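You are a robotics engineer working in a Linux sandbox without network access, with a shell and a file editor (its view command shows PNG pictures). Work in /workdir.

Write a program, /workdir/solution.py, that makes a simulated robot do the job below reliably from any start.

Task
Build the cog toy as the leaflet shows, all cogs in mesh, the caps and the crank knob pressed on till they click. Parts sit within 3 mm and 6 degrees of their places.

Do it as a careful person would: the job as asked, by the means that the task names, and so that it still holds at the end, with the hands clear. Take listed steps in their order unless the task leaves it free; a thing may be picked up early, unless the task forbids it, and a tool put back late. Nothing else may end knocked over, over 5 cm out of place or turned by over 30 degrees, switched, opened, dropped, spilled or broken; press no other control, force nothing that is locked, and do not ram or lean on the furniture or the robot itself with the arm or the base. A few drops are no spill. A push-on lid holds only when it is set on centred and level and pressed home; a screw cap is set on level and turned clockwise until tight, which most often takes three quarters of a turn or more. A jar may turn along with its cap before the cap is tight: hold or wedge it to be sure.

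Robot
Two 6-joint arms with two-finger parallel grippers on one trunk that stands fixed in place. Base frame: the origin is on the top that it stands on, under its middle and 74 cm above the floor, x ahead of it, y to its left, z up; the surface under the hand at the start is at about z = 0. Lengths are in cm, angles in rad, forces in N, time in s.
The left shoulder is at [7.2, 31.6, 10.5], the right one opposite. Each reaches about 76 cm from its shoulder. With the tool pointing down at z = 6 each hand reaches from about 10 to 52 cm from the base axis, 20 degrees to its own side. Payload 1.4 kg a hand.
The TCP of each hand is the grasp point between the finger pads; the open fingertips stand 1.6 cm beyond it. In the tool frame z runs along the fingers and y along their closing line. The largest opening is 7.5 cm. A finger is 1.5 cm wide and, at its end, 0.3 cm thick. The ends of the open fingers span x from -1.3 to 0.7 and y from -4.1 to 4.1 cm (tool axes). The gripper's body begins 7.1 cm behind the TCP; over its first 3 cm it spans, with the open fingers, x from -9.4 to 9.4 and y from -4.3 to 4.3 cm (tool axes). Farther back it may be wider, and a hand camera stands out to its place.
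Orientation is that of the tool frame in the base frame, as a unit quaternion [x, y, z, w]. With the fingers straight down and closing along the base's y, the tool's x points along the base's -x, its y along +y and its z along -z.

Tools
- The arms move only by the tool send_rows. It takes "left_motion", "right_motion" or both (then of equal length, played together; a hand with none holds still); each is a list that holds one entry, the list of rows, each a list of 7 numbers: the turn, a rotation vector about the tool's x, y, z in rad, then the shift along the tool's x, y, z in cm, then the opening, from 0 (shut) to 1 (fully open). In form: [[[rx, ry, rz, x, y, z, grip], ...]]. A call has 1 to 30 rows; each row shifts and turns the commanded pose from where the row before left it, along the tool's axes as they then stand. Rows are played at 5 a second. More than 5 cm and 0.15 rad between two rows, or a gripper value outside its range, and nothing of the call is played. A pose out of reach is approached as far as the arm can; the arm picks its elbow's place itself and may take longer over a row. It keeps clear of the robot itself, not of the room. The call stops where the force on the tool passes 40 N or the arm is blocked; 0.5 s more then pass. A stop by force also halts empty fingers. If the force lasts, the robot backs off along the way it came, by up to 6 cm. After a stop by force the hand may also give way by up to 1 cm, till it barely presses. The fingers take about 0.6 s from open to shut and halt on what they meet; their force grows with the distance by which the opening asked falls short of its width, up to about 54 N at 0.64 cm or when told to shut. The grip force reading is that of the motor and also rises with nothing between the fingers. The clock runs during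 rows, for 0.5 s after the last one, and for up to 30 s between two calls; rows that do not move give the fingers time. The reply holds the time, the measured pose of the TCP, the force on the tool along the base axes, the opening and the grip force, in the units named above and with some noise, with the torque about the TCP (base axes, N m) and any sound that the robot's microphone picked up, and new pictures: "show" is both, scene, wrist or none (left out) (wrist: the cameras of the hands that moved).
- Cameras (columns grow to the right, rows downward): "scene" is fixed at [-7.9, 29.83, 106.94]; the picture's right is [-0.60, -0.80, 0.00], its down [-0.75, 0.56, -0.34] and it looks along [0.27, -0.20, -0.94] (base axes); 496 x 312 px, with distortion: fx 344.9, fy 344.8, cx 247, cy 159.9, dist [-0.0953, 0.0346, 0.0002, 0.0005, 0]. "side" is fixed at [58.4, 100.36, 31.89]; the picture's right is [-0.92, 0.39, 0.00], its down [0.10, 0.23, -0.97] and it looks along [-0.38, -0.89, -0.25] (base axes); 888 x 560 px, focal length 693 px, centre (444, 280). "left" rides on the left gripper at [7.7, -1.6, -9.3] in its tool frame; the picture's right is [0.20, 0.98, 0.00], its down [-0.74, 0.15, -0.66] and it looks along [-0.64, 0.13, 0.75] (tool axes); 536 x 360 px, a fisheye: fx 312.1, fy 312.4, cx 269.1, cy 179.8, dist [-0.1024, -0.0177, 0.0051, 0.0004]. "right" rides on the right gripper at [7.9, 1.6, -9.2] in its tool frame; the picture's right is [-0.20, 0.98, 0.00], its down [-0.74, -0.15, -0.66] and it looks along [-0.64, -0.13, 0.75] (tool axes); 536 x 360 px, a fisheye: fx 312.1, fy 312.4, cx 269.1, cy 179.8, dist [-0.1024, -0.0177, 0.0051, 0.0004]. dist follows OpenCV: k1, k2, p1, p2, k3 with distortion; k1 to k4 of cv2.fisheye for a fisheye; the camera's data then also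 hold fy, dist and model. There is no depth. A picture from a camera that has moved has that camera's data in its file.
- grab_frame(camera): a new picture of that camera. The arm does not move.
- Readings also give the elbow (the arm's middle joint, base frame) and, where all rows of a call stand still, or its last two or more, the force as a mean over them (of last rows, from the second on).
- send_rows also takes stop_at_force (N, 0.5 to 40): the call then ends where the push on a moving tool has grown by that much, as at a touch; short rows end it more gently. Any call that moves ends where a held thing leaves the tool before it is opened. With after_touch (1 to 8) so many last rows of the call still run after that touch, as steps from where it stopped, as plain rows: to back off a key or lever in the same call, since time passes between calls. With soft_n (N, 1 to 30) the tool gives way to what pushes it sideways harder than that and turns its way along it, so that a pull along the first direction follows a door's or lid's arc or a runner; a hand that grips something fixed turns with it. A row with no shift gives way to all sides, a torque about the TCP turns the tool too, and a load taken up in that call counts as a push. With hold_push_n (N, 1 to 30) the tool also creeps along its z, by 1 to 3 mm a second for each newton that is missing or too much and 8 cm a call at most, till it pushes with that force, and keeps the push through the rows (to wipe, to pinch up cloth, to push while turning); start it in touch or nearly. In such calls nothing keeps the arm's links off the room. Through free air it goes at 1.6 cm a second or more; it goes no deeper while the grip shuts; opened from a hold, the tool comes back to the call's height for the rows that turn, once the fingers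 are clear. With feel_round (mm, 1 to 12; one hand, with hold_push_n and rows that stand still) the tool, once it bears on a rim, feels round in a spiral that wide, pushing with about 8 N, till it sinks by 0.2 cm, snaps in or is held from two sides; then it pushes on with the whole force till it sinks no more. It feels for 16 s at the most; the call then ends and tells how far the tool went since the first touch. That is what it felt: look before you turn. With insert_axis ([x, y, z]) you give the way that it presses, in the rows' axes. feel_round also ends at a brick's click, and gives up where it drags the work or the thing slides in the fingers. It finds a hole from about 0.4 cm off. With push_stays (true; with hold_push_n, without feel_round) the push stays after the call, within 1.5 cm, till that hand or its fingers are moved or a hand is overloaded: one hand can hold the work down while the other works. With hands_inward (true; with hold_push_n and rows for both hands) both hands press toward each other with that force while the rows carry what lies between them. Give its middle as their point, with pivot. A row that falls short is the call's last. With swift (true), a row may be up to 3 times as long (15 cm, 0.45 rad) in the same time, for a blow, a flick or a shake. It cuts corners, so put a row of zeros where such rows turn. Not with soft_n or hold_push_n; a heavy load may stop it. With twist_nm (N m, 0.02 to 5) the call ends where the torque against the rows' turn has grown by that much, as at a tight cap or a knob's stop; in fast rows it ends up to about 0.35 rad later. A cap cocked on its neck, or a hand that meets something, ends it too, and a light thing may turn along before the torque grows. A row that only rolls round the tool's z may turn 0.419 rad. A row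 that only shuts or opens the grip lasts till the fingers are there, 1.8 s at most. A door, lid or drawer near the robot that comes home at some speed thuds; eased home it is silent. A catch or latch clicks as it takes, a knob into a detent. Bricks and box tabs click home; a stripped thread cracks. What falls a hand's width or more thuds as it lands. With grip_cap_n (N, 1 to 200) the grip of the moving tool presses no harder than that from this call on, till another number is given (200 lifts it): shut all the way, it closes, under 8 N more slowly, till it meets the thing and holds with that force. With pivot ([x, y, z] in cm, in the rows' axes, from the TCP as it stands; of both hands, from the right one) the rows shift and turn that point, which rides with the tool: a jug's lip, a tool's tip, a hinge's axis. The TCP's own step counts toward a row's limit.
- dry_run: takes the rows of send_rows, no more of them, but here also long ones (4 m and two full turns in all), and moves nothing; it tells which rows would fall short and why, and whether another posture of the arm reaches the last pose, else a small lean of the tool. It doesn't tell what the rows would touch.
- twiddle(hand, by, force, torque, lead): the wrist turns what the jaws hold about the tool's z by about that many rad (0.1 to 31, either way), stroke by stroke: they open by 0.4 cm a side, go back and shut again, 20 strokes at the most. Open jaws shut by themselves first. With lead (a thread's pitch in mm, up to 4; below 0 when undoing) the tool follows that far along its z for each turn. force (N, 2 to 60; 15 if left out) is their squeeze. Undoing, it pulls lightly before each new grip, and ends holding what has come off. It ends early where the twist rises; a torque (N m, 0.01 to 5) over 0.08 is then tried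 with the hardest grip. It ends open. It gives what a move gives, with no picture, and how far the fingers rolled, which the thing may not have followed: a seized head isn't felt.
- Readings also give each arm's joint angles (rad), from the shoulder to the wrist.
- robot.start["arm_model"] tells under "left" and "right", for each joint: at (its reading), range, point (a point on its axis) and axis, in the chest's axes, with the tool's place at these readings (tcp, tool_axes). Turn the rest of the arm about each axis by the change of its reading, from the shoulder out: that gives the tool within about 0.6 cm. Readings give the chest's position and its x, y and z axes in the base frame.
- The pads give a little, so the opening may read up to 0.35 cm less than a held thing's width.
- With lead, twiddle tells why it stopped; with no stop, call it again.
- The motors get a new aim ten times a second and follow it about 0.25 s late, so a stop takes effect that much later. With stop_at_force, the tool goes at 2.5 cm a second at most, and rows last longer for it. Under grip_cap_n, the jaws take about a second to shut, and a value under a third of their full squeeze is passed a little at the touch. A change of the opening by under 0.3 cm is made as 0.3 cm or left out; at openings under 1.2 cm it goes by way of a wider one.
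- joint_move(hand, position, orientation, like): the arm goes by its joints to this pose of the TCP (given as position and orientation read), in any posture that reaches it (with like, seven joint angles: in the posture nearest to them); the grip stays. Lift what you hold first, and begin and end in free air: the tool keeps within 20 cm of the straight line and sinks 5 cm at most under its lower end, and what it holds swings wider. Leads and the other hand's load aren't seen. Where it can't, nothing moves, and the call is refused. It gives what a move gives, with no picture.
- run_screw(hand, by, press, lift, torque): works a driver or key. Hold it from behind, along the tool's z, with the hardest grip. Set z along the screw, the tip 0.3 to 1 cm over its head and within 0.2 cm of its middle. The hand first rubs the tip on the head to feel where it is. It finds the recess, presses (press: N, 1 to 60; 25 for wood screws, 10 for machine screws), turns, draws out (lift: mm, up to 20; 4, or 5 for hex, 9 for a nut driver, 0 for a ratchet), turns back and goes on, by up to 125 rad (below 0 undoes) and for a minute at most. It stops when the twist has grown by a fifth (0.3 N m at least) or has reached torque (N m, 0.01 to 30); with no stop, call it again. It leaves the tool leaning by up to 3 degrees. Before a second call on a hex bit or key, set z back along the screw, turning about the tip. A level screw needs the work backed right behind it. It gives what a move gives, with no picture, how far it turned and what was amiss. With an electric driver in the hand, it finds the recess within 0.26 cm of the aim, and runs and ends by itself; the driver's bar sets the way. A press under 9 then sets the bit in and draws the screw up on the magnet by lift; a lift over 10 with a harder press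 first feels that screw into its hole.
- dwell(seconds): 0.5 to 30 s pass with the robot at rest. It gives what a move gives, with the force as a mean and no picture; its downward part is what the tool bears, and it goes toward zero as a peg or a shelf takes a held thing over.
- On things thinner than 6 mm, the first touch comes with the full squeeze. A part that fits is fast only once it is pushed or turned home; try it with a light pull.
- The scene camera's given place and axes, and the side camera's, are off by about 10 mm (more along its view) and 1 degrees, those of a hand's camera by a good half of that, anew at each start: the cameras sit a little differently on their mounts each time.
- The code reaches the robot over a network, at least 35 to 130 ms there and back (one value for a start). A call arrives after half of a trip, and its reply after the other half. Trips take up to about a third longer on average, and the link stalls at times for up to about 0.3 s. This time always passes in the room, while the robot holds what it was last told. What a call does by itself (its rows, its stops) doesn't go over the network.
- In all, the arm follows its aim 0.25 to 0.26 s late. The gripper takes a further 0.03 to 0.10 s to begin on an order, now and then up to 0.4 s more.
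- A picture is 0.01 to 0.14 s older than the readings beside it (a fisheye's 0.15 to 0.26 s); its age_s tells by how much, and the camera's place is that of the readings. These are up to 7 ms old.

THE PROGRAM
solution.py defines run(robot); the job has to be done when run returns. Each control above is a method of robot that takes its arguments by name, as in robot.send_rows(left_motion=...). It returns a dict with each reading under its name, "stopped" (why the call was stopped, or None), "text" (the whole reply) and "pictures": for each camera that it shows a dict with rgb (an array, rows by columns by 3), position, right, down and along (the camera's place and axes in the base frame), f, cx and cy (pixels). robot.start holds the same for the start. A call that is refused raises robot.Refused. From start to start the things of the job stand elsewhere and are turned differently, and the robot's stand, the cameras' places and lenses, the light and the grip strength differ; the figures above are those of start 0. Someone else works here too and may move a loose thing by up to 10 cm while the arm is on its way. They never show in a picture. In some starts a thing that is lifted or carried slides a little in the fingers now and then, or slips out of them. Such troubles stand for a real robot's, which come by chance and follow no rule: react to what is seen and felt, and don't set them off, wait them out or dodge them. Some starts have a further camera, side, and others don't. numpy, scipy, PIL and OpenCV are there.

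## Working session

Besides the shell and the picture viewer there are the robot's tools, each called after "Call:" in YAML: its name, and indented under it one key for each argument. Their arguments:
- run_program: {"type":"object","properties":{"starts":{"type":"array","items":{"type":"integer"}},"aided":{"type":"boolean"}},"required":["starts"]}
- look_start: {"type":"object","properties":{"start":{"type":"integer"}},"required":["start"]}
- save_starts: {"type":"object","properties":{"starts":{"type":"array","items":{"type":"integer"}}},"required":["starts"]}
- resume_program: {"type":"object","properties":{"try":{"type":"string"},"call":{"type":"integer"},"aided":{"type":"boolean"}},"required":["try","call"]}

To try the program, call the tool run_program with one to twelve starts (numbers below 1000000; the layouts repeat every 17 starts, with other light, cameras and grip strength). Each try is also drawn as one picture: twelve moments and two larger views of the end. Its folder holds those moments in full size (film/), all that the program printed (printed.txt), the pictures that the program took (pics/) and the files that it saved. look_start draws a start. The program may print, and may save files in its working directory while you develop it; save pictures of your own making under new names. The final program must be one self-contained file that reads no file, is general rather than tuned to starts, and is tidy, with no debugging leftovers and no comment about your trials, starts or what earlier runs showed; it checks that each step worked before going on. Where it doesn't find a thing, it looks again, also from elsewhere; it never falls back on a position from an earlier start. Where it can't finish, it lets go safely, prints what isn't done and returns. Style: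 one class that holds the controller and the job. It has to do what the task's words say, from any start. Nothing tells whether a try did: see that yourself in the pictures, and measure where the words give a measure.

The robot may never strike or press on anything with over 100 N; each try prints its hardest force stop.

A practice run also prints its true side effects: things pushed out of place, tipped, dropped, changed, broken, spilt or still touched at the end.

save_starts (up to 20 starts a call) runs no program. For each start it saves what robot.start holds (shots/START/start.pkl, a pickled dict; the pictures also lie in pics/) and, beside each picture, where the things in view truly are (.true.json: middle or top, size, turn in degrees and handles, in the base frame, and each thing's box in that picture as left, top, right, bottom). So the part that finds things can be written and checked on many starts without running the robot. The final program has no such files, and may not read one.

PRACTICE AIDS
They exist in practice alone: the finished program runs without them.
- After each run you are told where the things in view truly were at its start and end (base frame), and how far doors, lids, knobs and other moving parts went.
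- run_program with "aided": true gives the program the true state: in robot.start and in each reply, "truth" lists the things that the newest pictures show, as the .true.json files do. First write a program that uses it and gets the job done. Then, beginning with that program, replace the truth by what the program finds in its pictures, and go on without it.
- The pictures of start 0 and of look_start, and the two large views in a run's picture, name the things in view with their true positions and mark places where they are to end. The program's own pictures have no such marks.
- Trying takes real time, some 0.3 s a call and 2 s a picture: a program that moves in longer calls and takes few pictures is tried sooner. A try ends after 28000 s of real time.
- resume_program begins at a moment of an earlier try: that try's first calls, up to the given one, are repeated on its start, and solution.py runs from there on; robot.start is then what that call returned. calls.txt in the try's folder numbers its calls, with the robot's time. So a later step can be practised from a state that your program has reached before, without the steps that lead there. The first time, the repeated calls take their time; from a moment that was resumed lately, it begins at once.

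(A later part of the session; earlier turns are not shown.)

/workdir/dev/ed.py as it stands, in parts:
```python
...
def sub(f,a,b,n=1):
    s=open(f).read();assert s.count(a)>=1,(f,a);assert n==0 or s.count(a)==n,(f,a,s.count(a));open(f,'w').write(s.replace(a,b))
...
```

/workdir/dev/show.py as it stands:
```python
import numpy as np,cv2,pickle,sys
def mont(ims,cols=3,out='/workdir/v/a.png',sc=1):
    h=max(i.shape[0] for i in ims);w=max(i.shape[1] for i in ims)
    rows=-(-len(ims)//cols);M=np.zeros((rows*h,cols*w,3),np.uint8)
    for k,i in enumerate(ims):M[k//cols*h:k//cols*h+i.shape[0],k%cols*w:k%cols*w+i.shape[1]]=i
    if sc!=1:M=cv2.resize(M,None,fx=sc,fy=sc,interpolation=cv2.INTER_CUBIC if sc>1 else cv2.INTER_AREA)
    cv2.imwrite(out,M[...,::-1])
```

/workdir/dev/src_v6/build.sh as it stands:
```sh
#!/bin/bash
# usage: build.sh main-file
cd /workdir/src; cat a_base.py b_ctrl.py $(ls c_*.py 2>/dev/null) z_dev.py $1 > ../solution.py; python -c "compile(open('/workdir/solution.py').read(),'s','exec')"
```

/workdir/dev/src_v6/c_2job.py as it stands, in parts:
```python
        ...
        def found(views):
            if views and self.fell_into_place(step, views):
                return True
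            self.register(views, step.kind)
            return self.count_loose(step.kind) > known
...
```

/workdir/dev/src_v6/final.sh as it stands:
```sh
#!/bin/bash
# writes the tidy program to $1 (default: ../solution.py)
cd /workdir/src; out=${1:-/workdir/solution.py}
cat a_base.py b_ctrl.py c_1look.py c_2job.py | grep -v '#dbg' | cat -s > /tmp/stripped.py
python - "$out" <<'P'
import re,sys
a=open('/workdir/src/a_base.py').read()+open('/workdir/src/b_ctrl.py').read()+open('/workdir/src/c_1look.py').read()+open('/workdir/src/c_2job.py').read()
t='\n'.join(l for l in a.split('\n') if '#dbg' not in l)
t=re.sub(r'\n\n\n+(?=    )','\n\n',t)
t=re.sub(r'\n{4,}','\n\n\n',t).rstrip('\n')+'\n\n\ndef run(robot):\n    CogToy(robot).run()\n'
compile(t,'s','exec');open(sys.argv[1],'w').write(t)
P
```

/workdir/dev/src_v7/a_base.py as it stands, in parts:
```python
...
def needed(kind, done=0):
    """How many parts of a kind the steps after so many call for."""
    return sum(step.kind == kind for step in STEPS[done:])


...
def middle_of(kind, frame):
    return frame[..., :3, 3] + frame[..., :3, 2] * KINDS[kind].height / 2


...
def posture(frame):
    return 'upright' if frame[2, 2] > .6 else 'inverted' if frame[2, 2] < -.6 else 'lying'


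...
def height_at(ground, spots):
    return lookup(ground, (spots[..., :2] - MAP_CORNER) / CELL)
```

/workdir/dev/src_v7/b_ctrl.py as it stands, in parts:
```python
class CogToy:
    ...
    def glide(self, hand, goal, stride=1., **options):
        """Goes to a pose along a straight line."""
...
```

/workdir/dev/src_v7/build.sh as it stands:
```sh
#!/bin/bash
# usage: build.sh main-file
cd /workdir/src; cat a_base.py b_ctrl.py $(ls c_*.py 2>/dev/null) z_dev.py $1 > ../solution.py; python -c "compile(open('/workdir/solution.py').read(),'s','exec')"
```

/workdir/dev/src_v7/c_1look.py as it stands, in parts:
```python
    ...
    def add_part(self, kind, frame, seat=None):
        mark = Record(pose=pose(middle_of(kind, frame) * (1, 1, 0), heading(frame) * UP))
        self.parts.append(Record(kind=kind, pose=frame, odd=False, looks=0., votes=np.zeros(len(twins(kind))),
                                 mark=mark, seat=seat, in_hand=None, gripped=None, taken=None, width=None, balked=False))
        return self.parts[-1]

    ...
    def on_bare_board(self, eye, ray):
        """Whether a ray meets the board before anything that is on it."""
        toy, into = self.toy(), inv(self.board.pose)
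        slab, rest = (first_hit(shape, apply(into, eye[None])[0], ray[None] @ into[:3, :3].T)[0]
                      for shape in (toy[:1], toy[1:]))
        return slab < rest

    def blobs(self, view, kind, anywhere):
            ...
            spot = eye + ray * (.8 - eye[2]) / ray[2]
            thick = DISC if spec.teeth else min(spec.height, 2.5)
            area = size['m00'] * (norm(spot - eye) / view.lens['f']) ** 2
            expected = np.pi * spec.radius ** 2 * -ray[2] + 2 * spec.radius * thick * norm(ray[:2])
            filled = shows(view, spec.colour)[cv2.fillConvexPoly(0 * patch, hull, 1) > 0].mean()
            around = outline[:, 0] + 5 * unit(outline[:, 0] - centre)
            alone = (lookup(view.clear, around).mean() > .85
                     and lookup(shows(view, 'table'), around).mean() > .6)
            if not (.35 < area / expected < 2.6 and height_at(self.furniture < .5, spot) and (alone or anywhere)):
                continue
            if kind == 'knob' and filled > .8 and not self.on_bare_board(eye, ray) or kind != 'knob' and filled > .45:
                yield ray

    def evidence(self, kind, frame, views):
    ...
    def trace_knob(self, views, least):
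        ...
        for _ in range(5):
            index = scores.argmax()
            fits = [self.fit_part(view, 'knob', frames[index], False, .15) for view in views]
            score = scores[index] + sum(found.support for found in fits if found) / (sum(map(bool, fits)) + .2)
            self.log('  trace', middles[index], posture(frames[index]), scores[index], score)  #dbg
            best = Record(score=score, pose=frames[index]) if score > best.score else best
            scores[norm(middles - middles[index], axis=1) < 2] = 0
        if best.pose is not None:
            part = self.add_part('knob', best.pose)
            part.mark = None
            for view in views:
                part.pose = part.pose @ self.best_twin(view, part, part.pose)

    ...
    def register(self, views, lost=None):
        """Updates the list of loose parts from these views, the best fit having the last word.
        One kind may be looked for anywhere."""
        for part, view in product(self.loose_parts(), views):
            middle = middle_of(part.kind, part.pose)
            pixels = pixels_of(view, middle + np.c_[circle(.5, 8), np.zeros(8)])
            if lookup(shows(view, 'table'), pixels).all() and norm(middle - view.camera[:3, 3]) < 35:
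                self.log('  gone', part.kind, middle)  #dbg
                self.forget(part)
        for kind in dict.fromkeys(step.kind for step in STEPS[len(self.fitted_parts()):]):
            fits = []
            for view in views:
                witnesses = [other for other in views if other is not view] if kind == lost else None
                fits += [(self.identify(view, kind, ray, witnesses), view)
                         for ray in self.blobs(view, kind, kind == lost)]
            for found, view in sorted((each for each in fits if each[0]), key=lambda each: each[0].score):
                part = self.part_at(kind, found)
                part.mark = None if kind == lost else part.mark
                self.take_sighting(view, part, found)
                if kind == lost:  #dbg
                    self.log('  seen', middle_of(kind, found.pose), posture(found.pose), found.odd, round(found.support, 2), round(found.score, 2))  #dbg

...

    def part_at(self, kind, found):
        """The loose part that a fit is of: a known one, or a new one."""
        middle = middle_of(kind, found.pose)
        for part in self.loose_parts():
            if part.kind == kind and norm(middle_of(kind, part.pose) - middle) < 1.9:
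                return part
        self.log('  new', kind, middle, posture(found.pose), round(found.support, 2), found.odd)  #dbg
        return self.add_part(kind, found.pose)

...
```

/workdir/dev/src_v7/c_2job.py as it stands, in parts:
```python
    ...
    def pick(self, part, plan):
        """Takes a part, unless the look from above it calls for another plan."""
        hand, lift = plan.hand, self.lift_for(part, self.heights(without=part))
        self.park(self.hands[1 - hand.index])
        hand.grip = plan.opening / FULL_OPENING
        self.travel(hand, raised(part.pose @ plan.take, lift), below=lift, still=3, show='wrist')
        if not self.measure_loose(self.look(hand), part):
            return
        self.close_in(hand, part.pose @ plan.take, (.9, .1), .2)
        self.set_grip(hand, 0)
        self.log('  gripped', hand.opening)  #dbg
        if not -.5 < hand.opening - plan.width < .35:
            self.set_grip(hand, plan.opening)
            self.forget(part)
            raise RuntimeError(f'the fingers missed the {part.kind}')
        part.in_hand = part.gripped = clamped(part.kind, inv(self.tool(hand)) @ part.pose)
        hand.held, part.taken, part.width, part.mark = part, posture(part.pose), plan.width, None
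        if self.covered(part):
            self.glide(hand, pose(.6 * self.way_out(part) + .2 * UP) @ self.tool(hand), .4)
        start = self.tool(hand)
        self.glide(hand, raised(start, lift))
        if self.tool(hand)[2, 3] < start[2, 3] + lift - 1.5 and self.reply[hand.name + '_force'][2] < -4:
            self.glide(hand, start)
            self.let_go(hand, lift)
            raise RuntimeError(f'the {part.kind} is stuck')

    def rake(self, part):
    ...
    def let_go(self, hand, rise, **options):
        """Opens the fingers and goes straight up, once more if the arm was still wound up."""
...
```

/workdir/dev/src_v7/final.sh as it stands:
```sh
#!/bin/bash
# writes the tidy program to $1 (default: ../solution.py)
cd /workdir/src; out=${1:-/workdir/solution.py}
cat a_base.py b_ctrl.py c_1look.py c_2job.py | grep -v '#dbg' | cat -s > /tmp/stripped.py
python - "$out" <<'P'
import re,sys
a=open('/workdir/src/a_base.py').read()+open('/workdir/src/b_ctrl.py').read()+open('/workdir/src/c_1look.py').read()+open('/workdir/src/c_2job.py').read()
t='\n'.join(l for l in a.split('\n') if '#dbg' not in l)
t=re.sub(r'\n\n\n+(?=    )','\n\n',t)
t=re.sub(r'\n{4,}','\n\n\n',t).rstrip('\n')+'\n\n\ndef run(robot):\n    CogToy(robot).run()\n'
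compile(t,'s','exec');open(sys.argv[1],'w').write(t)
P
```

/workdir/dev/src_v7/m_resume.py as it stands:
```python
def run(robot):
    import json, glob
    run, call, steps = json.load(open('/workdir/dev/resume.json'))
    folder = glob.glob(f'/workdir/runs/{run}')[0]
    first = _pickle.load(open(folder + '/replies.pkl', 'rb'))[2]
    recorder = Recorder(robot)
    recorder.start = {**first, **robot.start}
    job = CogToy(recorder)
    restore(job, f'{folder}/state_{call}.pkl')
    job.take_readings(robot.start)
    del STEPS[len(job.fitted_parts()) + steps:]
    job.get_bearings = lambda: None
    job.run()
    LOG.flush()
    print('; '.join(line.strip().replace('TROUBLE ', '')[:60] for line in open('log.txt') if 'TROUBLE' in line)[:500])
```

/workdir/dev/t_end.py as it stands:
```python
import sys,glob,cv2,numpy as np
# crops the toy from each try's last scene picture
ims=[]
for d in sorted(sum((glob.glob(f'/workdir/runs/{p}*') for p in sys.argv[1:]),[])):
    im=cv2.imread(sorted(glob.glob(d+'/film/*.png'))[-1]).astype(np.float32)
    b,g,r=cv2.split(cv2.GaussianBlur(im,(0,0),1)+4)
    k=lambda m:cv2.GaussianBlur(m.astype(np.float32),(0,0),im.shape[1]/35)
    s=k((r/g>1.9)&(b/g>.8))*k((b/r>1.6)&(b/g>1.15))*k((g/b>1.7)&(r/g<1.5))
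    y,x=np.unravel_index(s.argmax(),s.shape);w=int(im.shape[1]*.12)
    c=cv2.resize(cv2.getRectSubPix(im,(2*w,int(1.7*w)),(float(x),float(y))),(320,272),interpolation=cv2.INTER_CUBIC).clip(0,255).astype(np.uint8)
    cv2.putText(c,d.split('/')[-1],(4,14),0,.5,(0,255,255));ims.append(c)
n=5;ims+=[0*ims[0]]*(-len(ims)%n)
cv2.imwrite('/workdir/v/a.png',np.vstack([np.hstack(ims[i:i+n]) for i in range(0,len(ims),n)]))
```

```bash
cd /workdir; sed -n 321,622p src/c_2job.py
```

```text
    def measure_held(self, view, part):
        """Measures how a part sits in the fingers. That it has slid or turned there is believed
        only if this fits clearly better."""
        spec, tool = KINDS[part.kind], self.tool(view.hand)
        axes, centre = np.kron(np.eye(2), tool[:3, :3]), pose(spec.height / 2 * UP)
        steady = np.array([.15, .07, .1, .012, .015 + .05 * part.odd, .05 * bool(spec.teeth)])
        slid = [moved(part.pose @ centre, axes @ (x, 0, z, 0, turn, 0)) @ inv(centre)
                for x, z in ((0, 0), (.35, 0), (-.35, 0), (0, .35), (0, .7), (0, -.35))
                for turn in (0, .25, -.25, .5, -.5)]
        starts = [(tool @ part.gripped, 0, ()), (part.pose, 0, ()), (part.pose, 0, (6, 3)),
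                  (part.pose, 3, (20, 12, 6, 3))] + [(frame, 1, ()) for frame in slid]
        best, region = Record(score=.45, pose=part.pose), shows(view, spec.colour)
        for frame, slack, coarse in starts:
            spread = steady + np.array([.1, 0, .1, 0, .05, 0]) * slack
            found = fit(view, self.models[part.kind], frame, axes * spread ** 2 @ axes.T, coarse,
                        (4, 2.5, 1.5, 1.2), region)
            if found:
                change = gap(found.pose @ centre, tool @ part.gripped @ centre) * (1, 1, 1, 2, 2, 1)
                found.score = found.support - (.08 + 3 / found.count) * bool(slack) - .06 * norm(change)
                found.slack = slack  #dbg
                best = found if found.score > best.score else best
        self.log('  held', round(best.score, 2), getattr(best, 'slack', None), getattr(best, 'count', 0), gap(best.pose, part.pose) @ axes)  #dbg
        part.pose, part.in_hand = best.pose, inv(tool) @ best.pose
        return best  #dbg

    def let_go(self, hand, rise, **options):
        """Opens the fingers and goes straight up, once more if the arm was still wound up."""
        hand.held = None
        self.set_grip(hand, hand.opening + 1.1)
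        goal = raised(self.tool(hand), rise)
        try:
            self.glide(hand, goal, **options)
            if goal[2, 3] - self.tool(hand)[2, 3] > .7:
                self.glide(hand, goal, **options)
        except RuntimeError:
            self.back_off()

    def put_down(self, part, plan):
        """Sets a held part on the table, if the picture shows the spot still free."""
        hand = plan.hand
        self.travel(hand, raised(plan.goal, HOVER) @ plan.take, below=HOVER, still=3, show='wrist')
        view = self.look(hand)
        self.measure_held(view, part)
        self.register([view])
        ground, goal = self.heights(), plan.goal @ inv(part.in_hand)
        if not np.isfinite(self.effort(hand, goal[None], HOVER, ground, hand.opening + 1, part)[0]):
            raise RuntimeError(f'there is no room to put the {part.kind} down')
        self.close_in(hand, goal, (.7,), 1)
        self.sink(hand, self.tool(hand)[2, 3] - goal[2, 3] + .2)
        lean = np.round(slant(-plan.goal) / (np.pi / 2)) * np.pi / 2
        part.pose = resting(part.kind, middle_of(part.kind, part.pose) * (1, 1, 0), heading(part.pose), lean)
        part.odd = part.balked = False
        self.let_go(hand, HOVER)
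        if KINDS[part.kind].teeth and posture(part.pose) == 'lying':
            self.forget(part)

    def line_up(self, part, step, hand, height, twist):
        """Looks at the held part and the board together, and brings it right over its peg."""
        view = self.look(hand)
        self.measure_held(view, part)
        board = self.locate_board(view)
        if board is None:
            self.find_board(list(self.views_of(self.board.pose[:3, 3], 3)))
            raise RuntimeError('the board was not where it had been')
        seats = board @ self.seats(step)
        seat = seats[(seats[:, :3, 0] @ part.pose[:3, 0]).argmax()]
        if step.kind in MATES:
            seat = seat @ about('z', twist * 2 * np.pi / KINDS[step.kind].teeth)
        else:
            seat = seat @ about('z', wrap(heading(part.pose) - heading(seat)))
        goal = seat @ inv(part.in_hand)
        end = self.span(step)[1]
        if not np.isfinite(self.effort(hand, raised(goal, end)[None], height - end, self.heights(),
                                       hand.opening + 1)[0]):
            raise RuntimeError(f'the {step.kind} can not be put on as it is held')
        self.close_in(hand, goal, (height + .6, height + .3), .09)
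        return seat

    def press_home(self, part, hand, seat, top):
        """Presses a cap or the knob on till it clicks, once it has found its peg."""
        def on_peg():
            return part.pose[2, 3] < seat[2, 3] + top - .6
        clicks = self.clicks
        self.sink(hand, part.pose[2, 3] - seat[2, 3] + .35)
        if not on_peg():
            self.feel(hand)
            self.log('  felt', gap(part.pose, seat)[:3])  #dbg
        if self.clicks == clicks and on_peg():
            self.press(hand)

    def slide_on(self, part, step, hand, seat, top):
        """Slides a spacer or a cog down its axle; tells whether it got there."""
        def above():
            return part.pose[2, 3] - seat[2, 3]
        if self.sink(hand, above() - top + 1.1) > .65:
            self.feel(hand)
            self.log('  felt', gap(part.pose, seat)[:3])  #dbg
            if above() > top - .6:
                return False
        if step.kind in MATES and above() > .7 and self.sink(hand, above() - .3) > .55:
            return False
        end = self.span(step)[1]
        if above() > end:
            self.sink(hand, above() - end + .1)
        return above() < end + .55

    def bring_home(self, part, step, hand, seat):
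        """Takes a part down its peg; tells whether it got there. A click settles that, and a
        spacer or a cog that slips from the fingers on the way may well have."""
        clicks, top = self.clicks, self.span(step)[0]
        try:
            if step.kind not in PRESSED:
                return self.slide_on(part, step, hand, seat, top)
            self.press_home(part, hand, seat, top)
        except RuntimeError:
            if self.clicks == clicks if step.kind in PRESSED else hand.held:
                raise
            if not hand.held:
                self.parts.append(part)
            return True
        return self.clicks > clicks

    def put_on(self, part, step, plan):
        """Puts a held part on its peg; a click or a picture tells that it sits at its place."""
        hand, top = plan.hand, self.span(step)[0]
        hover = raised(plan.goal, top + 1 - self.span(step)[1]) @ plan.take
        self.travel(hand, raised(hover, .6), below=top + 1.6 - self.span(step)[1], still=1)
        for twist in (0, 0, .25, -.25, .5):
            self.glide(hand, hover, still=2, show='wrist')
            seat = self.line_up(part, step, hand, top, twist)
            hover = raised(seat, top + 1) @ inv(part.in_hand)
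            if self.bring_home(part, step, hand, seat):
                break
            self.glide(hand, raised(self.tool(hand), hover[2, 3] + .6 - self.tool(hand)[2, 3]))
        else:
            part.balked = True
            raise RuntimeError(f'the {step.kind} does not go on')
        part.seat = self.seats(step)[0]
        part.seat = part.seat @ about('z', heading(part.pose) - heading(self.board.pose @ part.seat))
        if step.kind in PRESSED:
            self.let_go(hand, HOVER)
            return
        self.let_go(hand, hover[2, 3] + .6 - self.tool(hand)[2, 3], still=3, show='wrist')
        if not self.sits(self.look(hand), part) and not any(
                self.sits(view, part) for view in self.views_of((self.board.pose @ part.seat)[:3, 3], 3)):
            part.pose, part.seat = self.board.pose @ part.seat, None
            self.forget(part)
            raise RuntimeError(f'the {step.kind} does not sit at its place')

    def sits(self, view, part):
        board = self.locate_board(view)
        found = board is not None and self.fit_seated(view, part, board, .3)
        self.log('  check', found and (round(found.support, 2), found.count, gap(found.pose, board @ part.seat)))  #dbg
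        return bool(found) and found.support > .45 and norm(gap(found.pose, board @ part.seat)[:3]) < .3

    # ------------------------------------------------------------ the job

    def count_loose(self, kind):
        return sum(part.kind == kind for part in self.loose_parts())

    def fell_into_place(self, step, views):
        """Whether a lost spacer or cog has dropped down its own axle; then it counts as put on."""
        seat = self.seats(step)[0]
        seen, shown = self.evidence(step.kind, self.board.pose @ seat, views)
        self.log('  seat', seen, shown)  #dbg
        if step.kind in PRESSED or shown.sum() < .6 * seen.sum() + .1:
            return False
        part = self.add_part(step.kind, self.board.pose @ seat, seat)
        if any(self.sits(views[index], part) for index in np.argsort(-shown)[:3]):
            return True
        self.parts.pop()
        return False

    def lookouts(self, lost, everywhere):
        """Sets of views, taken as they are asked for: of where these parts were last seen, of the
        board if that is near and, if need be, of the whole table."""
        board = self.board.pose[:3, 3]
        for part in lost:
            spot = middle_of(part.kind, part.pose) * (1, 1, 0)
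            views = list(self.views_of(spot, 3))
            yield views
            if norm(spot - board) < 20:
                yield views + list(self.views_of(board, 4))
        if everywhere:
            for hand in sorted(self.hands, key=lambda hand: -self.tool(hand)[1, 3] * hand.side):
                self.park(self.hands[1 - hand.index])
                yield [self.develop(view) for view in self.sweep(hand)]
            yield list(self.views_of(board, 5))

    def search(self, step):
        """Looks for a part of a step's kind till one turns up. As a find may be a mistake, every
        third search goes on to the end."""
        lost = sorted((part for part in self.lost if part.kind == step.kind), key=lambda part: -part.looks)
        self.lost = [part for part in self.lost if part.kind != step.kind]
        self.searches += 1
        known = self.count_loose(step.kind)
        for views in self.lookouts(lost[:2], not known):
            if views and self.fell_into_place(step, views):
                return
            self.register(views, step.kind)
            if step.kind == 'knob':
                self.trace_knob(views, 1.35)
            if self.count_loose(step.kind) > known and self.searches % 3:
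                return
        if step.kind == 'knob' and not self.count_loose('knob'):
            self.trace_knob(views, 1)
        if not self.count_loose(step.kind):
            raise RuntimeError(f'no {step.kind} is in sight')

    def back_off(self):
        """After a trouble, takes a hand that is down among the things straight up."""
        for hand in self.hands:
            ground = self.heights()
            for _ in range(3):
                room = self.room(hand, hand.angles, ground, hand.opening, hand.held)
                if room > 1 or self.tool(hand)[2, 3] > TRANSIT:
                    break
                try:
                    self.glide(hand, raised(self.tool(hand), 2))
                except RuntimeError:
                    break

    def advance(self, step):
        """Makes one move toward the end of a step."""
        held = next((hand.held for hand in self.hands if hand.held), None)
        missed = any(part.kind == step.kind for part in self.lost)
        wanted = needed(step.kind, len(self.fitted_parts())) if missed else 1
        if not held and self.count_loose(step.kind) < wanted:
            self.log('== search', step.kind)  #dbg
            self.search(step)
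            return
        part, plan = (held, self.route(held, step)) if held else self.choose(step)
        self.log('==', step.kind, step.axle, 'held' if held else 'free', part and (part.pose[:3, 3], posture(part.pose), round(plan.cost, 1)), *((plan.hand.name, 'board' if plan.on_board else plan.goal[:3, 3], 'open', round(float(plan.opening), 1), 'lean', round(float((part.pose @ plan.take)[2, 1]), 2), 'tilts', round(float(slant(part.pose @ plan.take) / DEG)), round(float(slant(plan.goal @ plan.take) / DEG))) if plan and np.isfinite(plan.cost) else ()))  #dbg
        if not np.isfinite(plan.cost):
            if held:
                raise RuntimeError(f'there is nowhere to put the {step.kind}')
            self.rake(part)
            return
        plan.hand.tried.append((plan.goal if held else part.pose) @ plan.take)
        if not held:
            self.pick(part, plan)
        elif plan.on_board:
            self.put_on(part, step, plan)
        else:
            self.put_down(part, plan)
        plan.hand.tried.pop()

    def build(self):
        """Works through the leaflet's steps."""
        while len(self.fitted_parts()) < len(STEPS):
            done, began, troubles = len(self.fitted_parts()), self.reply['time'], []
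            self.searches = 0
            for hand in self.hands:
                hand.tried = []
            for _ in range(60):
                self.robot.checkpoint(self)  #dbg
                try:
                    self.advance(STEPS[done])
                except (RuntimeError, self.robot.Refused) as trouble:
                    self.log('TROUBLE', trouble)  #dbg
                    troubles.append(str(trouble))
                    self.back_off()
                if len(self.fitted_parts()) > done or self.reply['time'] > began + PATIENCE:
                    break
            if len(self.fitted_parts()) == done:
                raise RuntimeError(troubles[-1] if troubles else 'no move helped')

    def set_aside(self, hand):
        """Sets down what a hand holds: on a bare spot or, failing that, right where it is."""
        part, ground = hand.held, self.heights()
        spots = self.free_spots(part, ground)
        goals = np.concatenate([self.rests(part, spots, how) for how in POSTURES]).reshape(1, -1, 4, 4)
        for _ in range(5):
            plan = hand.held and self.plans(part, goals, HOVER, ground, False)[0]
            if plan and np.isfinite(plan.cost):
                hand.tried.append(plan.goal @ plan.take)
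                with suppress(RuntimeError):
                    self.put_down(part, plan)
        if hand.held:
            self.sink(hand, self.room(hand, hand.angles, ground, hand.opening, part))
            self.let_go(hand, HOVER)

    def finish(self):
        """Leaves both hands empty and out of the way."""
        for hand in sorted(self.hands, key=lambda hand: not hand.held):
            try:
                if hand.held:
                    self.set_aside(hand)
                self.park(hand)
            except (RuntimeError, self.robot.Refused) as trouble:
                print(f'The {hand.name} hand stays where it is, because {trouble}.')

    def run(self):
        try:
            self.get_bearings()
            self.build()
        except (RuntimeError, self.robot.Refused) as trouble:
            missing = [f'{step.kind} at axle {step.axle + 1}' for step in STEPS[len(self.fitted_parts()):]]
            print(f'Stopped because {trouble}. Not put on: {", ".join(missing)}.')
        else:
            print('The cog toy is built.')
        self.finish()
```

```bash
cd /workdir; cat src/m_stress4.py; cat dev/sum.sh; cat dev/lg.sh; python - <<'E'
import sys;sys.path.insert(0,'/workdir/dev')
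from ed import *
# part_at takes a pose
sub(L,"""    def part_at(self, kind, found):
        \"\"\"The loose part that a fit is of: a known one, or a new one.\"\"\"
        middle = middle_of(kind, found.pose)
""","""    def part_at(self, kind, frame):
        \"\"\"The loose part at this pose: a known one, or a new one.\"\"\"
        middle = middle_of(kind, frame)
""")
sub(L,"""posture(found.pose), round(found.support, 2), found.odd)  #dbg
        return self.add_part(kind, found.pose)""","""posture(frame))  #dbg
        return self.add_part(kind, frame)""")
sub(L,"part = self.part_at(kind, found)","part = self.part_at(kind, found.pose)")
sub(L,"part = self.add_part('knob', best.pose)","part = self.part_at('knob', best.pose)")
sub(J,"""            self.glide(hand, start)
            self.let_go(hand, lift)
""","""            self.glide(hand, start)
            part.pose = start @ part.in_hand
            self.let_go(hand, lift)
""")
sub(J,"""            self.searches = 0
            for hand in self.hands:
""","""            self.parts = [part for part in self.parts if not part.odd or needed(part.kind, done)
                          or part.seat is not None]
            self.searches = 0
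            for hand in self.hands:
""")
sub(L,"""            if not (.35 < area / expected < 2.6 and height_at(self.furniture < .5, spot) and (alone or anywhere)):
                continue
            if kind == 'knob' and filled > .8 and not self.on_bare_board(eye, ray) or kind != 'knob' and filled > .45:
                yield ray
""","""            sized = .35 < area / expected < 2.6 and filled > (.8 if kind == 'knob' else .45)
            if not (sized and height_at(self.furniture < .5, spot) and (alone or anywhere)):
                continue
            if kind != 'knob' or not self.on_bare_board(eye, ray):
                yield ray
""")
E
src/build.sh m_stress4.py; src/final.sh /tmp/f.py; awk 'length>110' /tmp/f.py | wc -l; awk 'length>100' /tmp/f.py | wc -l; wc /tmp/f.py; python -m pyflakes /tmp/f.py 2>&1 | head
```

```text
class Stress(Recorder):
    job, rate, injected = None, 1., []

    def send_rows(self, **args):
        send = Recorder.__getattr__(self, 'send_rows')
        hand = next((h for h in self.job.hands if h.held and h.name + '_motion' in args), None)
        if hand and 'feel_round' not in args:
            rows = args[hand.name + '_motion'][0]
            length = sum(norm(row[3:6]) for row in rows)
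            end = self.job.tool(hand)
            for row in rows:
                end = end @ pose(row[3:6], row[:3])
            local = apply(inv(self.job.board.pose), end[None, :3, 3])[0]
            over = abs(local[0]) < 15 and abs(local[1]) < 8
            chance = over * (hand.held.kind == 'knob') * .9 * (length > 6)
            if length > .3 and self.rng.random() < chance and self.injected.count(len(self.job.fitted_parts())) < 3:
                k = max(0, len(rows) - 1 - self.rng.integers(4))
                wide = min(1, (hand.opening + .9) / 7.5)
                rows = rows[:k] + [row[:6] + [wide] for row in rows[k:k + 2]] + [[0] * 6 + [wide]] * 2 + [[0.] * 7] * 2
                reply = send(**{hand.name + '_motion': [rows[:30]], 'show': 'none'})
                reply['stopped'] = 'injected: the held thing left the tool'
                self.injected.append(len(self.job.fitted_parts()))
                print(self.calls, 'INJECT', hand.held.kind, reply[hand.name + '_position'], file=LOG, flush=True)
                return reply
        return send(**args)


def run(robot):
    stress = Stress(robot)
    stress.rng = np.random.default_rng(int(robot.start['pictures']['scene']['rgb'].sum()) + 1)
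    stress.job = CogToy(stress)
    globals()['PATIENCE'] = 1200
    stress.job.run()
    LOG.flush()
    print('injected', stress.injected)
    print('; '.join(line.strip().replace('TROUBLE ', '')[:50] for line in open('log.txt') if 'TROUBLE' in line and 'slipped' not in line and 'clear way' not in line)[:400])
#!/bin/bash
# sum.sh runprefix: low starts of travels, weakest fits
cd /workdir/runs; for d in $1_*; do echo -n "$d low:"; awk '$2=="travel" && $NF<-0.1 {printf " %s(%s)", $1, $NF}' $d/log.txt; echo -n " | weak:"; awk '($2=="board"&&$3<.62)||($2=="held"&&$3<.6){printf " %s %s %s,", $1,$2,$3}' $d/log.txt; echo -n " | felt $(grep -c ' felt ' $d/log.txt) search $(grep -c '== search' $d/log.txt) surveys $(grep -c ' survey ' $d/log.txt)"; echo; done
#!/bin/bash
# lg.sh run from to [exclude]
awk -v a=$2 -v b=$3 '$1>=a && $1<=b' /workdir/runs/$1/log.txt | grep -v "${4:-turned}" | sed 's/np.float..//g; s/array//g; s/the commanded pose is now the measured one//; /REPLY {.stops so far/d; s/  */ /g; s/((/(/g' | cut -c1-${5:-200}
7
62
  2080  13432 111253 /tmp/f.py
python3.13: No module named pyflakes
```

Call:
run_program:
  starts: [12,13,4,7]
  aided: true

```text
start 12: the program ran to its end; ended at 624 s after 416 calls; force stops 1, the hardest at 40 N; side effects: none; picture: runs/032_start12/film.png
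truly, at the start (base frame, cm): cog board middle [28.7, 16.2, 3.7], turned -90.0 degrees; red cog middle [11.9, 1.2, 1.1], turned -108.0 degrees; tall spacer middle [45.9, 16.0, 1.2], turned 140.0 degrees; yellow cog middle [18.7, 42.7, 1.4], turned 133.0 degrees; short spacer middle [37.1, 50.4, 0.5], turned 38.0 degrees; green cog middle [16.9, -23.2, 1.1], turned -107.0 degrees; short spacer middle [15.9, 10.3, 0.5], turned 64.0 degrees; blue cog middle [39.6, 41.6, 1.1], turned 11.0 degrees; short spacer middle [45.0, 30.8, 0.5], turned 61.0 degrees; purple cog middle [41.5, -22.0, 1.1], turned -97.0 degrees; short spacer middle [41.4, 10.5, 0.5], turned -70.0 degrees; axle cap middle [31.4, 45.5, 0.8], turned -75.0 degrees; axle cap middle [27.0, 61.8, 0.8], turned 2.0 degrees; axle cap middle [47.0, 8.6, 0.8], turned 74.0 degrees; axle cap middle [29.5, -24.2, 0.8], turned 158.0 degrees; axle cap middle [18.1, -11.3, 0.8], turned 87.0 degrees
truly, at the end (base frame, cm): cog board middle [28.8, 16.2, 3.7], turned -90.0 degrees; red cog middle [29.5, 25.1, 5.5], turned -5.0 degrees; tall spacer middle [29.5, 25.0, 3.2], turned 112.0 degrees; yellow cog middle [27.0, 19.5, 4.3], turned -33.0 degrees; short spacer middle [28.5, 11.1, 2.5], turned -85.0 degrees; green cog middle [31.6, 15.6, 4.0], turned -109.0 degrees; blue cog middle [28.5, 11.0, 4.0], turned -89.0 degrees; short spacer middle [27.0, 19.5, 2.5], turned -8.0 degrees; purple cog middle [31.4, 6.3, 4.0], turned 99.0 degrees; short spacer middle [31.7, 15.7, 2.5], turned -29.0 degrees; axle cap middle [29.5, 25.0, 7.4], turned -120.0 degrees; axle cap middle [31.6, 15.6, 5.9], turned -87.0 degrees; axle cap middle [28.5, 11.0, 5.9], turned -31.0 degrees; axle cap middle [31.4, 6.3, 5.9], turned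 -51.0 degrees; axle cap middle [27.0, 19.5, 6.4], turned 72.0 degrees; crank knob middle [32.2, 24.8, 7.6], turned 27.0 degrees
The cog toy is built.
injected [15, 15]

start 13: the program ran to its end; ended at 916 s after 557 calls; force stops 0; side effects: none; picture: runs/032_start13/film.png
truly, at the start (base frame, cm): cog board middle [29.2, -0.2, 3.7], turned -7.0 degrees; red cog middle [26.0, -28.9, 1.1], turned -120.0 degrees; tall spacer middle [42.6, 22.7, 1.2], turned 13.0 degrees; yellow cog middle [21.9, 18.2, 1.4], turned -81.0 degrees; short spacer middle [44.7, 16.4, 0.5], turned -61.0 degrees; green cog middle [50.5, -37.6, 1.1], turned -39.0 degrees; short spacer middle [25.7, 32.7, 0.5], turned 21.0 degrees; blue cog middle [35.2, 33.3, 1.1], turned 115.0 degrees; short spacer middle [37.4, -27.4, 0.5], turned -146.0 degrees; purple cog middle [16.4, -15.0, 1.1], turned 90.0 degrees; short spacer middle [50.5, -28.2, 0.5], turned 20.0 degrees; axle cap middle [33.4, 18.9, 0.8], turned 91.0 degrees; axle cap middle [45.4, 43.6, 0.8], turned -4.0 degrees; axle cap middle [25.4, 37.1, 0.8], turned -85.0 degrees; axle cap middle [36.2, -35.1, 0.8], turned 26.0 degrees; axle cap middle [32.4, -13.1, 0.8], turned 118.0 degrees
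truly, at the end (base frame, cm): cog board middle [29.2, -0.2, 3.7], turned -7.0 degrees; red cog middle [20.5, 1.7, 5.5], turned -7.0 degrees; tall spacer middle [20.5, 1.6, 3.2], turned -37.0 degrees; yellow cog middle [25.7, -1.5, 4.3], turned -142.0 degrees; short spacer middle [25.7, -1.6, 2.5], turned -84.0 degrees; green cog middle [30.2, 2.6, 4.0], turned 26.0 degrees; short spacer middle [30.2, 2.6, 2.5], turned 7.0 degrees; blue cog middle [34.3, -1.1, 4.0], turned -23.0 degrees; short spacer middle [34.3, -1.1, 2.5], turned -17.0 degrees; purple cog middle [39.4, 1.3, 4.0], turned 66.0 degrees; short spacer middle [39.3, 1.4, 2.5], turned 61.0 degrees; axle cap middle [20.5, 1.7, 7.4], turned 57.0 degrees; axle cap middle [34.3, -1.1, 5.9], turned -143.0 degrees; axle cap middle [30.1, 2.6, 5.9], turned -150.0 degrees; axle cap middle [39.3, 1.3, 5.9], turned 82.0 degrees; axle cap middle [25.7, -1.5, 6.4], turned 159.0 degrees
The cog toy is built.
injected [15, 15, 15]

start 4: the program ran to its end; ended at 697 s after 446 calls; force stops 0; side effects: none; picture: runs/032_start4/film.png
truly, at the start (base frame, cm): cog board middle [29.9, -13.5, 3.7], turned -90.0 degrees; red cog middle [14.3, -17.0, 1.1], turned -83.0 degrees; tall spacer middle [38.7, 14.7, 1.2], turned -175.0 degrees; yellow cog middle [34.6, 29.7, 1.4], turned -29.0 degrees; short spacer middle [40.1, 10.0, 0.5], turned -73.0 degrees; green cog middle [25.0, -52.8, 1.1], turned 26.0 degrees; short spacer middle [35.7, 5.4, 0.5], turned -39.0 degrees; blue cog middle [25.5, 14.6, 1.1], turned -29.0 degrees; short spacer middle [34.7, -33.4, 0.5], turned 160.0 degrees; purple cog middle [18.8, -36.3, 1.1], turned 144.0 degrees; short spacer middle [53.7, -43.0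, 0.5], turned 63.0 degrees; axle cap middle [44.1, 15.0, 0.8], turned -173.0 degrees; axle cap middle [18.0, -2.5, 0.8], turned -49.0 degrees; axle cap middle [17.8, 22.9, 0.8], turned -82.0 degrees; axle cap middle [34.7, -37.6, 0.8], turned 63.0 degrees; axle cap middle [46.3, -30.1, 0.8], turned 99.0 degrees
truly, at the end (base frame, cm): cog board middle [29.9, -13.5, 3.7], turned -90.0 degrees; red cog middle [30.6, -4.8, 5.5], turned 131.0 degrees; tall spacer middle [30.6, -4.7, 3.2], turned 140.0 degrees; yellow cog middle [28.1, -10.2, 4.3], turned -134.0 degrees; short spacer middle [32.6, -23.4, 2.5], turned -117.0 degrees; green cog middle [32.8, -14.2, 4.0], turned 111.0 degrees; short spacer middle [32.8, -14.2, 2.5], turned -159.0 degrees; blue cog middle [29.6, -18.7, 4.0], turned -37.0 degrees; short spacer middle [28.1, -10.3, 2.5], turned 175.0 degrees; purple cog middle [32.6, -23.4, 4.0], turned -137.0 degrees; short spacer middle [29.6, -18.7, 2.5], turned -57.0 degrees; axle cap middle [32.6, -23.4, 5.9], turned 159.0 degrees; axle cap middle [30.6, -4.7, 7.4], turned -153.0 degrees; axle cap middle [29.6, -18.7, 5.9], turned 145.0 degrees; axle cap middle [28.1, -10.2, 6.4], turned 125.0 degrees; axle cap middle [32.8, -14.1, 5.9], turned 159.0 degrees
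The cog toy is built.
injected [15]

start 7: the program ran to its end; ended at 1015 s after 613 calls; force stops 0; side effects: none; picture: runs/032_start7/film.png
truly, at the start (base frame, cm): cog board middle [26.2, -1.2, 3.7], turned -179.0 degrees; red cog middle [18.9, -23.7, 1.1], turned 62.0 degrees; tall spacer middle [15.1, 17.1, 1.2], turned -99.0 degrees; yellow cog middle [3.4, 14.7, 1.4], turned -151.0 degrees; short spacer middle [51.0, 22.3, 0.5], turned 55.0 degrees; green cog middle [59.9, -29.3, 1.1], turned 157.0 degrees; short spacer middle [36.4, 27.9, 0.5], turned -33.0 degrees; blue cog middle [31.7, 14.3, 1.1], turned 144.0 degrees; short spacer middle [44.0, -17.6, 0.5], turned 61.0 degrees; purple cog middle [24.5, -45.2, 1.1], turned 0.0 degrees; short spacer middle [29.3, -14.7, 0.5], turned -170.0 degrees; axle cap middle [44.7, -4.7, 0.8], turned 147.0 degrees; axle cap middle [41.8, 14.5, 0.8], turned 7.0 degrees; axle cap middle [46.0, 9.3, 0.8], turned -100.0 degrees; axle cap middle [49.0, -0.6, 0.8], turned -15.0 degrees; axle cap middle [34.1, -40.5, 0.8], turned -115.0 degrees
truly, at the end (base frame, cm): cog board middle [26.2, -1.0, 3.7], turned -179.0 degrees; red cog middle [35.0, -1.6, 5.5], turned -68.0 degrees; tall spacer middle [35.1, -1.6, 3.2], turned -57.0 degrees; yellow cog middle [29.4, 0.8, 4.3], turned -177.0 degrees; short spacer middle [16.4, -3.9, 2.5], turned -74.0 degrees; green cog middle [25.6, -3.9, 4.0], turned -85.0 degrees; short spacer middle [29.4, 0.8, 2.5], turned -71.0 degrees; blue cog middle [21.0, -0.8, 4.0], turned 89.0 degrees; short spacer middle [21.0, -0.8, 2.5], turned 106.0 degrees; purple cog middle [16.3, -3.8, 4.0], turned 123.0 degrees; short spacer middle [25.7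, -3.9, 2.5], turned -144.0 degrees; axle cap middle [21.0, -0.8, 5.9], turned -90.0 degrees; axle cap middle [35.0, -1.6, 7.4], turned 86.0 degrees; axle cap middle [29.5, 0.8, 6.4], turned -53.0 degrees; axle cap middle [16.4, -3.9, 5.9], turned -87.0 degrees; axle cap middle [25.7, -3.9, 5.9], turned -51.0 degrees
The cog toy is built.
injected [15, 15, 15]
551 the fingers missed the knob
```

```bash
cd /workdir; python dev/t_end.py 032; grep -n "REPLY\|TROUBLE\|INJECT\|==" runs/032_start12/log.txt | tail -30 | cut -c1-220
```

```text
642:384   REPLY {'stops so far': '1, the hardest at 40 N'} opening 7.5
644:386   REPLY {'stops so far': '1, the hardest at 40 N'} opening 7.5
646:388   REPLY {'stops so far': '1, the hardest at 40 N'} opening 7.5
654:388 == knob 0 free (array([30.57, 26.07,  5.56]), 'upright', np.float64(1.7)) left board open 3.4 lean 0.0 tilts 0 0
655:389   REPLY {'stops so far': '1, the hardest at 40 N'} opening 3.4
657:391   REPLY {'stops so far': '1, the hardest at 40 N'} opening 3.4
659:392   REPLY {'stops so far': '1, the hardest at 40 N'} opening 3.4
661:393   REPLY {'stops so far': '1, the hardest at 40 N'} opening 3.4
663:394   REPLY {'stops so far': '1, the hardest at 40 N'} opening 1.66
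665:395   REPLY {'stops so far': '1, the hardest at 40 N'} opening 1.66
667:395 == knob 0 held (array([30.41, 25.69,  8.25]), 'upright', np.float64(1.1)) left board open 1.7 lean -0.01 tilts 1 0
669:397   REPLY {'stops so far': '1, the hardest at 40 N'} opening 1.66
670:398   REPLY {'stops so far': '1, the hardest at 40 N'} opening 1.63
679:399   REPLY {'stops so far': '1, the hardest at 40 N'} opening 1.63
681:400   REPLY {'stops so far': '1, the hardest at 40 N'} opening 1.63
683:401   REPLY {'stops so far': '1, the hardest at 40 N'} opening 1.63
685:402   REPLY {'stops so far': '1, the hardest at 40 N'} opening 1.63
687:403   REPLY {'stops so far': '1, the hardest at 40 N'} opening 1.63
689:404   REPLY {'the left tool went since the first touch': [-0.14, 0.18, 0.0], 'stops so far': '1, the hardest at 40 N'} opening 1.63
691:405   REPLY {'stops so far': '1, the hardest at 40 N'} opening 1.63
693:406   REPLY {'stops so far': '1, the hardest at 40 N'} opening 1.63
702:407   REPLY {'stops so far': '1, the hardest at 40 N'} opening 1.63
704:408   REPLY {'stops so far': '1, the hardest at 40 N'} opening 1.63
706:409   REPLY {'stops so far': '1, the hardest at 40 N'} opening 1.63
708:410   REPLY {'stops so far': '1, the hardest at 40 N'} opening 1.63
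710:411   REPLY {'heard': 'snap', 'stops so far': '1, the hardest at 40 N'} opening 1.63
712:412   REPLY {'stops so far': '1, the hardest at 40 N'} opening 1.63
714:413   REPLY {'stops so far': '1, the hardest at 40 N'} opening 2.74
715:414   REPLY {'stops so far': '1, the hardest at 40 N'} opening 2.74
718:416   REPLY {'stops so far': '1, the hardest at 40 N'} opening 2.74
```

View /workdir/v/a.png

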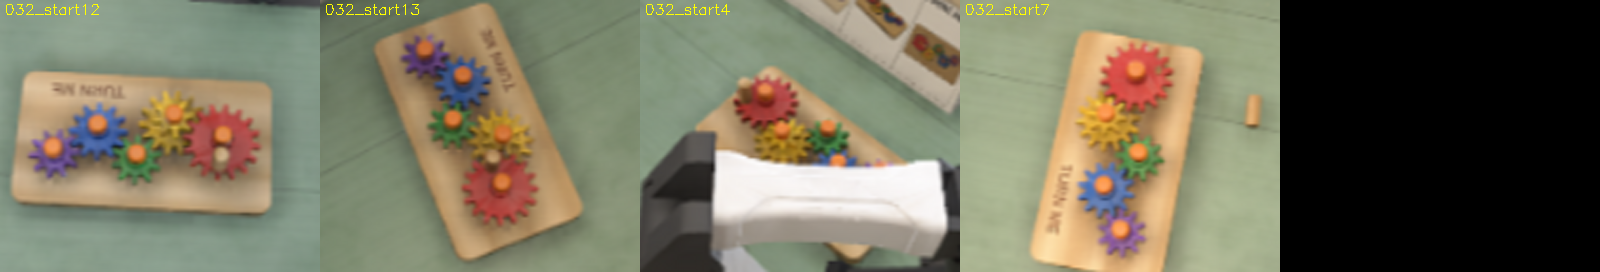

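```bash
cd /workdir; dev/lg.sh 032_start7 535 620 "turned\|glide\|travel\|dry" 220 | tail -70
```

```text
542 seat [1. 0. 1. 1. 1.] [0.25 0. 0.66 0.12 0.25]
542 seen [ 38.75 -11.06 1.99] upright False 0.9 0.88
542 seen [ 38.83 -11.05 1.97] upright False 0.9 0.88
542 seen [ 38.83 -11.08 1.95] upright False 0.98 0.96
542 seen [ 38.74 -11.01 1.94] upright False 1.0 0.98
542 trace [22.17 3.9 2.88] lying 0.6901743073663129 1.227060760994853
542 trace [ 39.63 -11.9 0.9 ] lying 0.685943945664286 1.3472637379349464
542 trace [20.03 4.71 2.88] lying 0.6562012791214894 1.222696518856139
542 trace [23.44 2.15 3.98] upright 0.6427362634936971 1.1085440590182942
542 trace [29.8 -6.6 2.88] lying 0.6213341550731512 1.1123404698276373
542 == knob 0 free ([34.41, -4.44, 6.35]), 'lying', (47.9)) right [ 19.27 -41.5 0.9 ] open 5.6 lean -0.0 tilts 10 10
547 hover (0.63), 30, ([-0.64, -0.72, -0.03, 0. , 0. , 0.05]), ([0.05, 0.05, 0.08])) [0. 0.]
550 gripped 0.67
551 TROUBLE the fingers missed the knob
553 == knob 0 free ([ 38.74, -11.01, 3.94]), 'inverted', (54.5)) right [ 34.5 -49.86 2.32] open 3.4 lean 0.0 tilts 44 27
557 hover (0.59), 83, ([ 0.26, 0.1 , -0.17, -0. , 0. , 0. ]), ([0.07, 0.01, 0.02])) [ 0. -0.43]
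557 == search knob
564 seat [0.78 0.5 1. ] [0.06 0.03 0.41]
564 new knob [ 38.63 -11.05 1.96] upright
564 seen [ 38.63 -11.05 1.96] upright False 0.96 0.94
564 seen [ 38.77 -10.94 1.93] upright False 0.98 0.96
564 trace [30.01 -4.19 2.88] lying 0.6736206471273815 1.2824120580503857
564 trace [38.34 -9.85 0.9 ] lying 0.6670707293021632 1.229945225285287
564 trace [31.84 -5.01 2.88] lying 0.6137530478482736 1.0827423604970468
564 trace [33.41 -6.75 2.88] lying 0.5885393020556778 1.1061409112857192
564 trace [37.39 -8.69 2.88] lying 0.582229172326155 1.1223783842097
564 == knob 0 free ([ 38.77, -10.94, -0.07]), 'upright', (1.8)) right board open 3.4 lean 0.0 tilts 10 10
567 hover (0.98), 48, ([ 0. , -0.03, -0.04, -0. , 0. , -0. ]), ([0.06, 0.02, 0.08])) [ 0. -0.78]
570 gripped 1.66
571 == knob 0 held ([ 38.59, -11.19, 2.75]), 'upright', (1.8)) right board open 1.7 lean -0.0 tilts 9 10
575 held 0.96 0 29 [-0.05 -0.14 0.02 -0.01 -0.02 0. ]
575 board 0.8 882 [-0.07 0.21 0.03 -0. 0. 0.01] [0.01 0.02 0.02]
587 held 0.97 0 27 [-0.19 -0.02 -0.17 -0.01 0.01 0. ]
587 board 0.79 868 [-0.05 0.17 0.04 -0. 0. 0.01] [0.01 0.02 0.02]
599 held 0.81 0 26 [-0.08 -0.01 -0.3 0. 0.02 0. ]
599 board 0.8 875 [-0.06 0.18 0.07 -0. 0. 0.01] [0.01 0.02 0.02]
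608 REPLY {'heard': 'pop'} opening 1.66
609 REPLY {'heard': 'snap'} opening 1.66
```

```bash
cd /workdir; dev/lg.sh 032_start12 374 386 "turned\|dry" 220 | tail -40; cat dev/t_v.py; cat dev/t_end.py
```

```text
378 travel left [30.67 23.14 12.09] way 3 rows 10 1.64 1.2
379 INJECT knob [31.92, 23.74, 15.41]
379 REPLY {'stopped': 'injected: the held thing left the tool', 'stops so far': '1, the hardest at 40 N'} opening 0.0
381 TROUBLE the knob slipped out of the fingers
381 == search knob
383 travel left [25.83 23.27 14. ] way 1 rows 5 5.39 1.2
385 travel left [30.73 28.17 14. ] way 1 rows 13 5.5 1.2
from replay import *
from show import *
import itertools
run=sys.argv[1];args=sys.argv[2:];crop=None
if args[0]=='crop': crop=True;args=args[1:]
want=[int(c) for c in args];ims={}
for i,(n,a,r) in enumerate(itertools.islice(entries(run),max(want)+1)):
    if i in want and isinstance(r,dict) and r['pictures']:
        r=decode(r);im=list(r['pictures'].values())[0]['rgb'].copy()
        if crop: im=cv2.resize(im[80:220,190:350],None,fx=2.5,fy=2.5,interpolation=cv2.INTER_CUBIC)
        ims[i]=im;cv2.putText(im,str(i),(5,15),0,.5,(255,255,0))
want=[w for w in want if w in ims]
mont([ims[i] for i in want],3 if len(want)>4 or crop else 2,sc=1 if len(want)>4 or crop else 1.2)
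import sys,glob,cv2,numpy as np
# crops the toy from each try's last scene picture
ims=[]
for d in sorted(sum((glob.glob(f'/workdir/runs/{p}*') for p in sys.argv[1:]),[])):
    im=cv2.imread(sorted(glob.glob(d+'/film/*.png'))[-1]).astype(np.float32)
    b,g,r=cv2.split(cv2.GaussianBlur(im,(0,0),1)+4)
    k=lambda m:cv2.GaussianBlur(m.astype(np.float32),(0,0),im.shape[1]/35)
    s=k((r/g>1.9)&(b/g>.8))*k((b/r>1.6)&(b/g>1.15))*k((g/b>1.7)&(r/g<1.5))
    y,x=np.unravel_index(s.argmax(),s.shape);w=int(im.shape[1]*.12)
    c=cv2.resize(cv2.getRectSubPix(im,(2*w,int(1.7*w)),(float(x),float(y))),(320,272),interpolation=cv2.INTER_CUBIC).clip(0,255).astype(np.uint8)
    cv2.putText(c,d.split('/')[-1],(4,14),0,.5,(0,255,255));ims.append(c)
n=5;ims+=[0*ims[0]]*(-len(ims)%n)
cv2.imwrite('/workdir/v/a.png',np.vstack([np.hstack(ims[i:i+n]) for i in range(0,len(ims),n)]))
```

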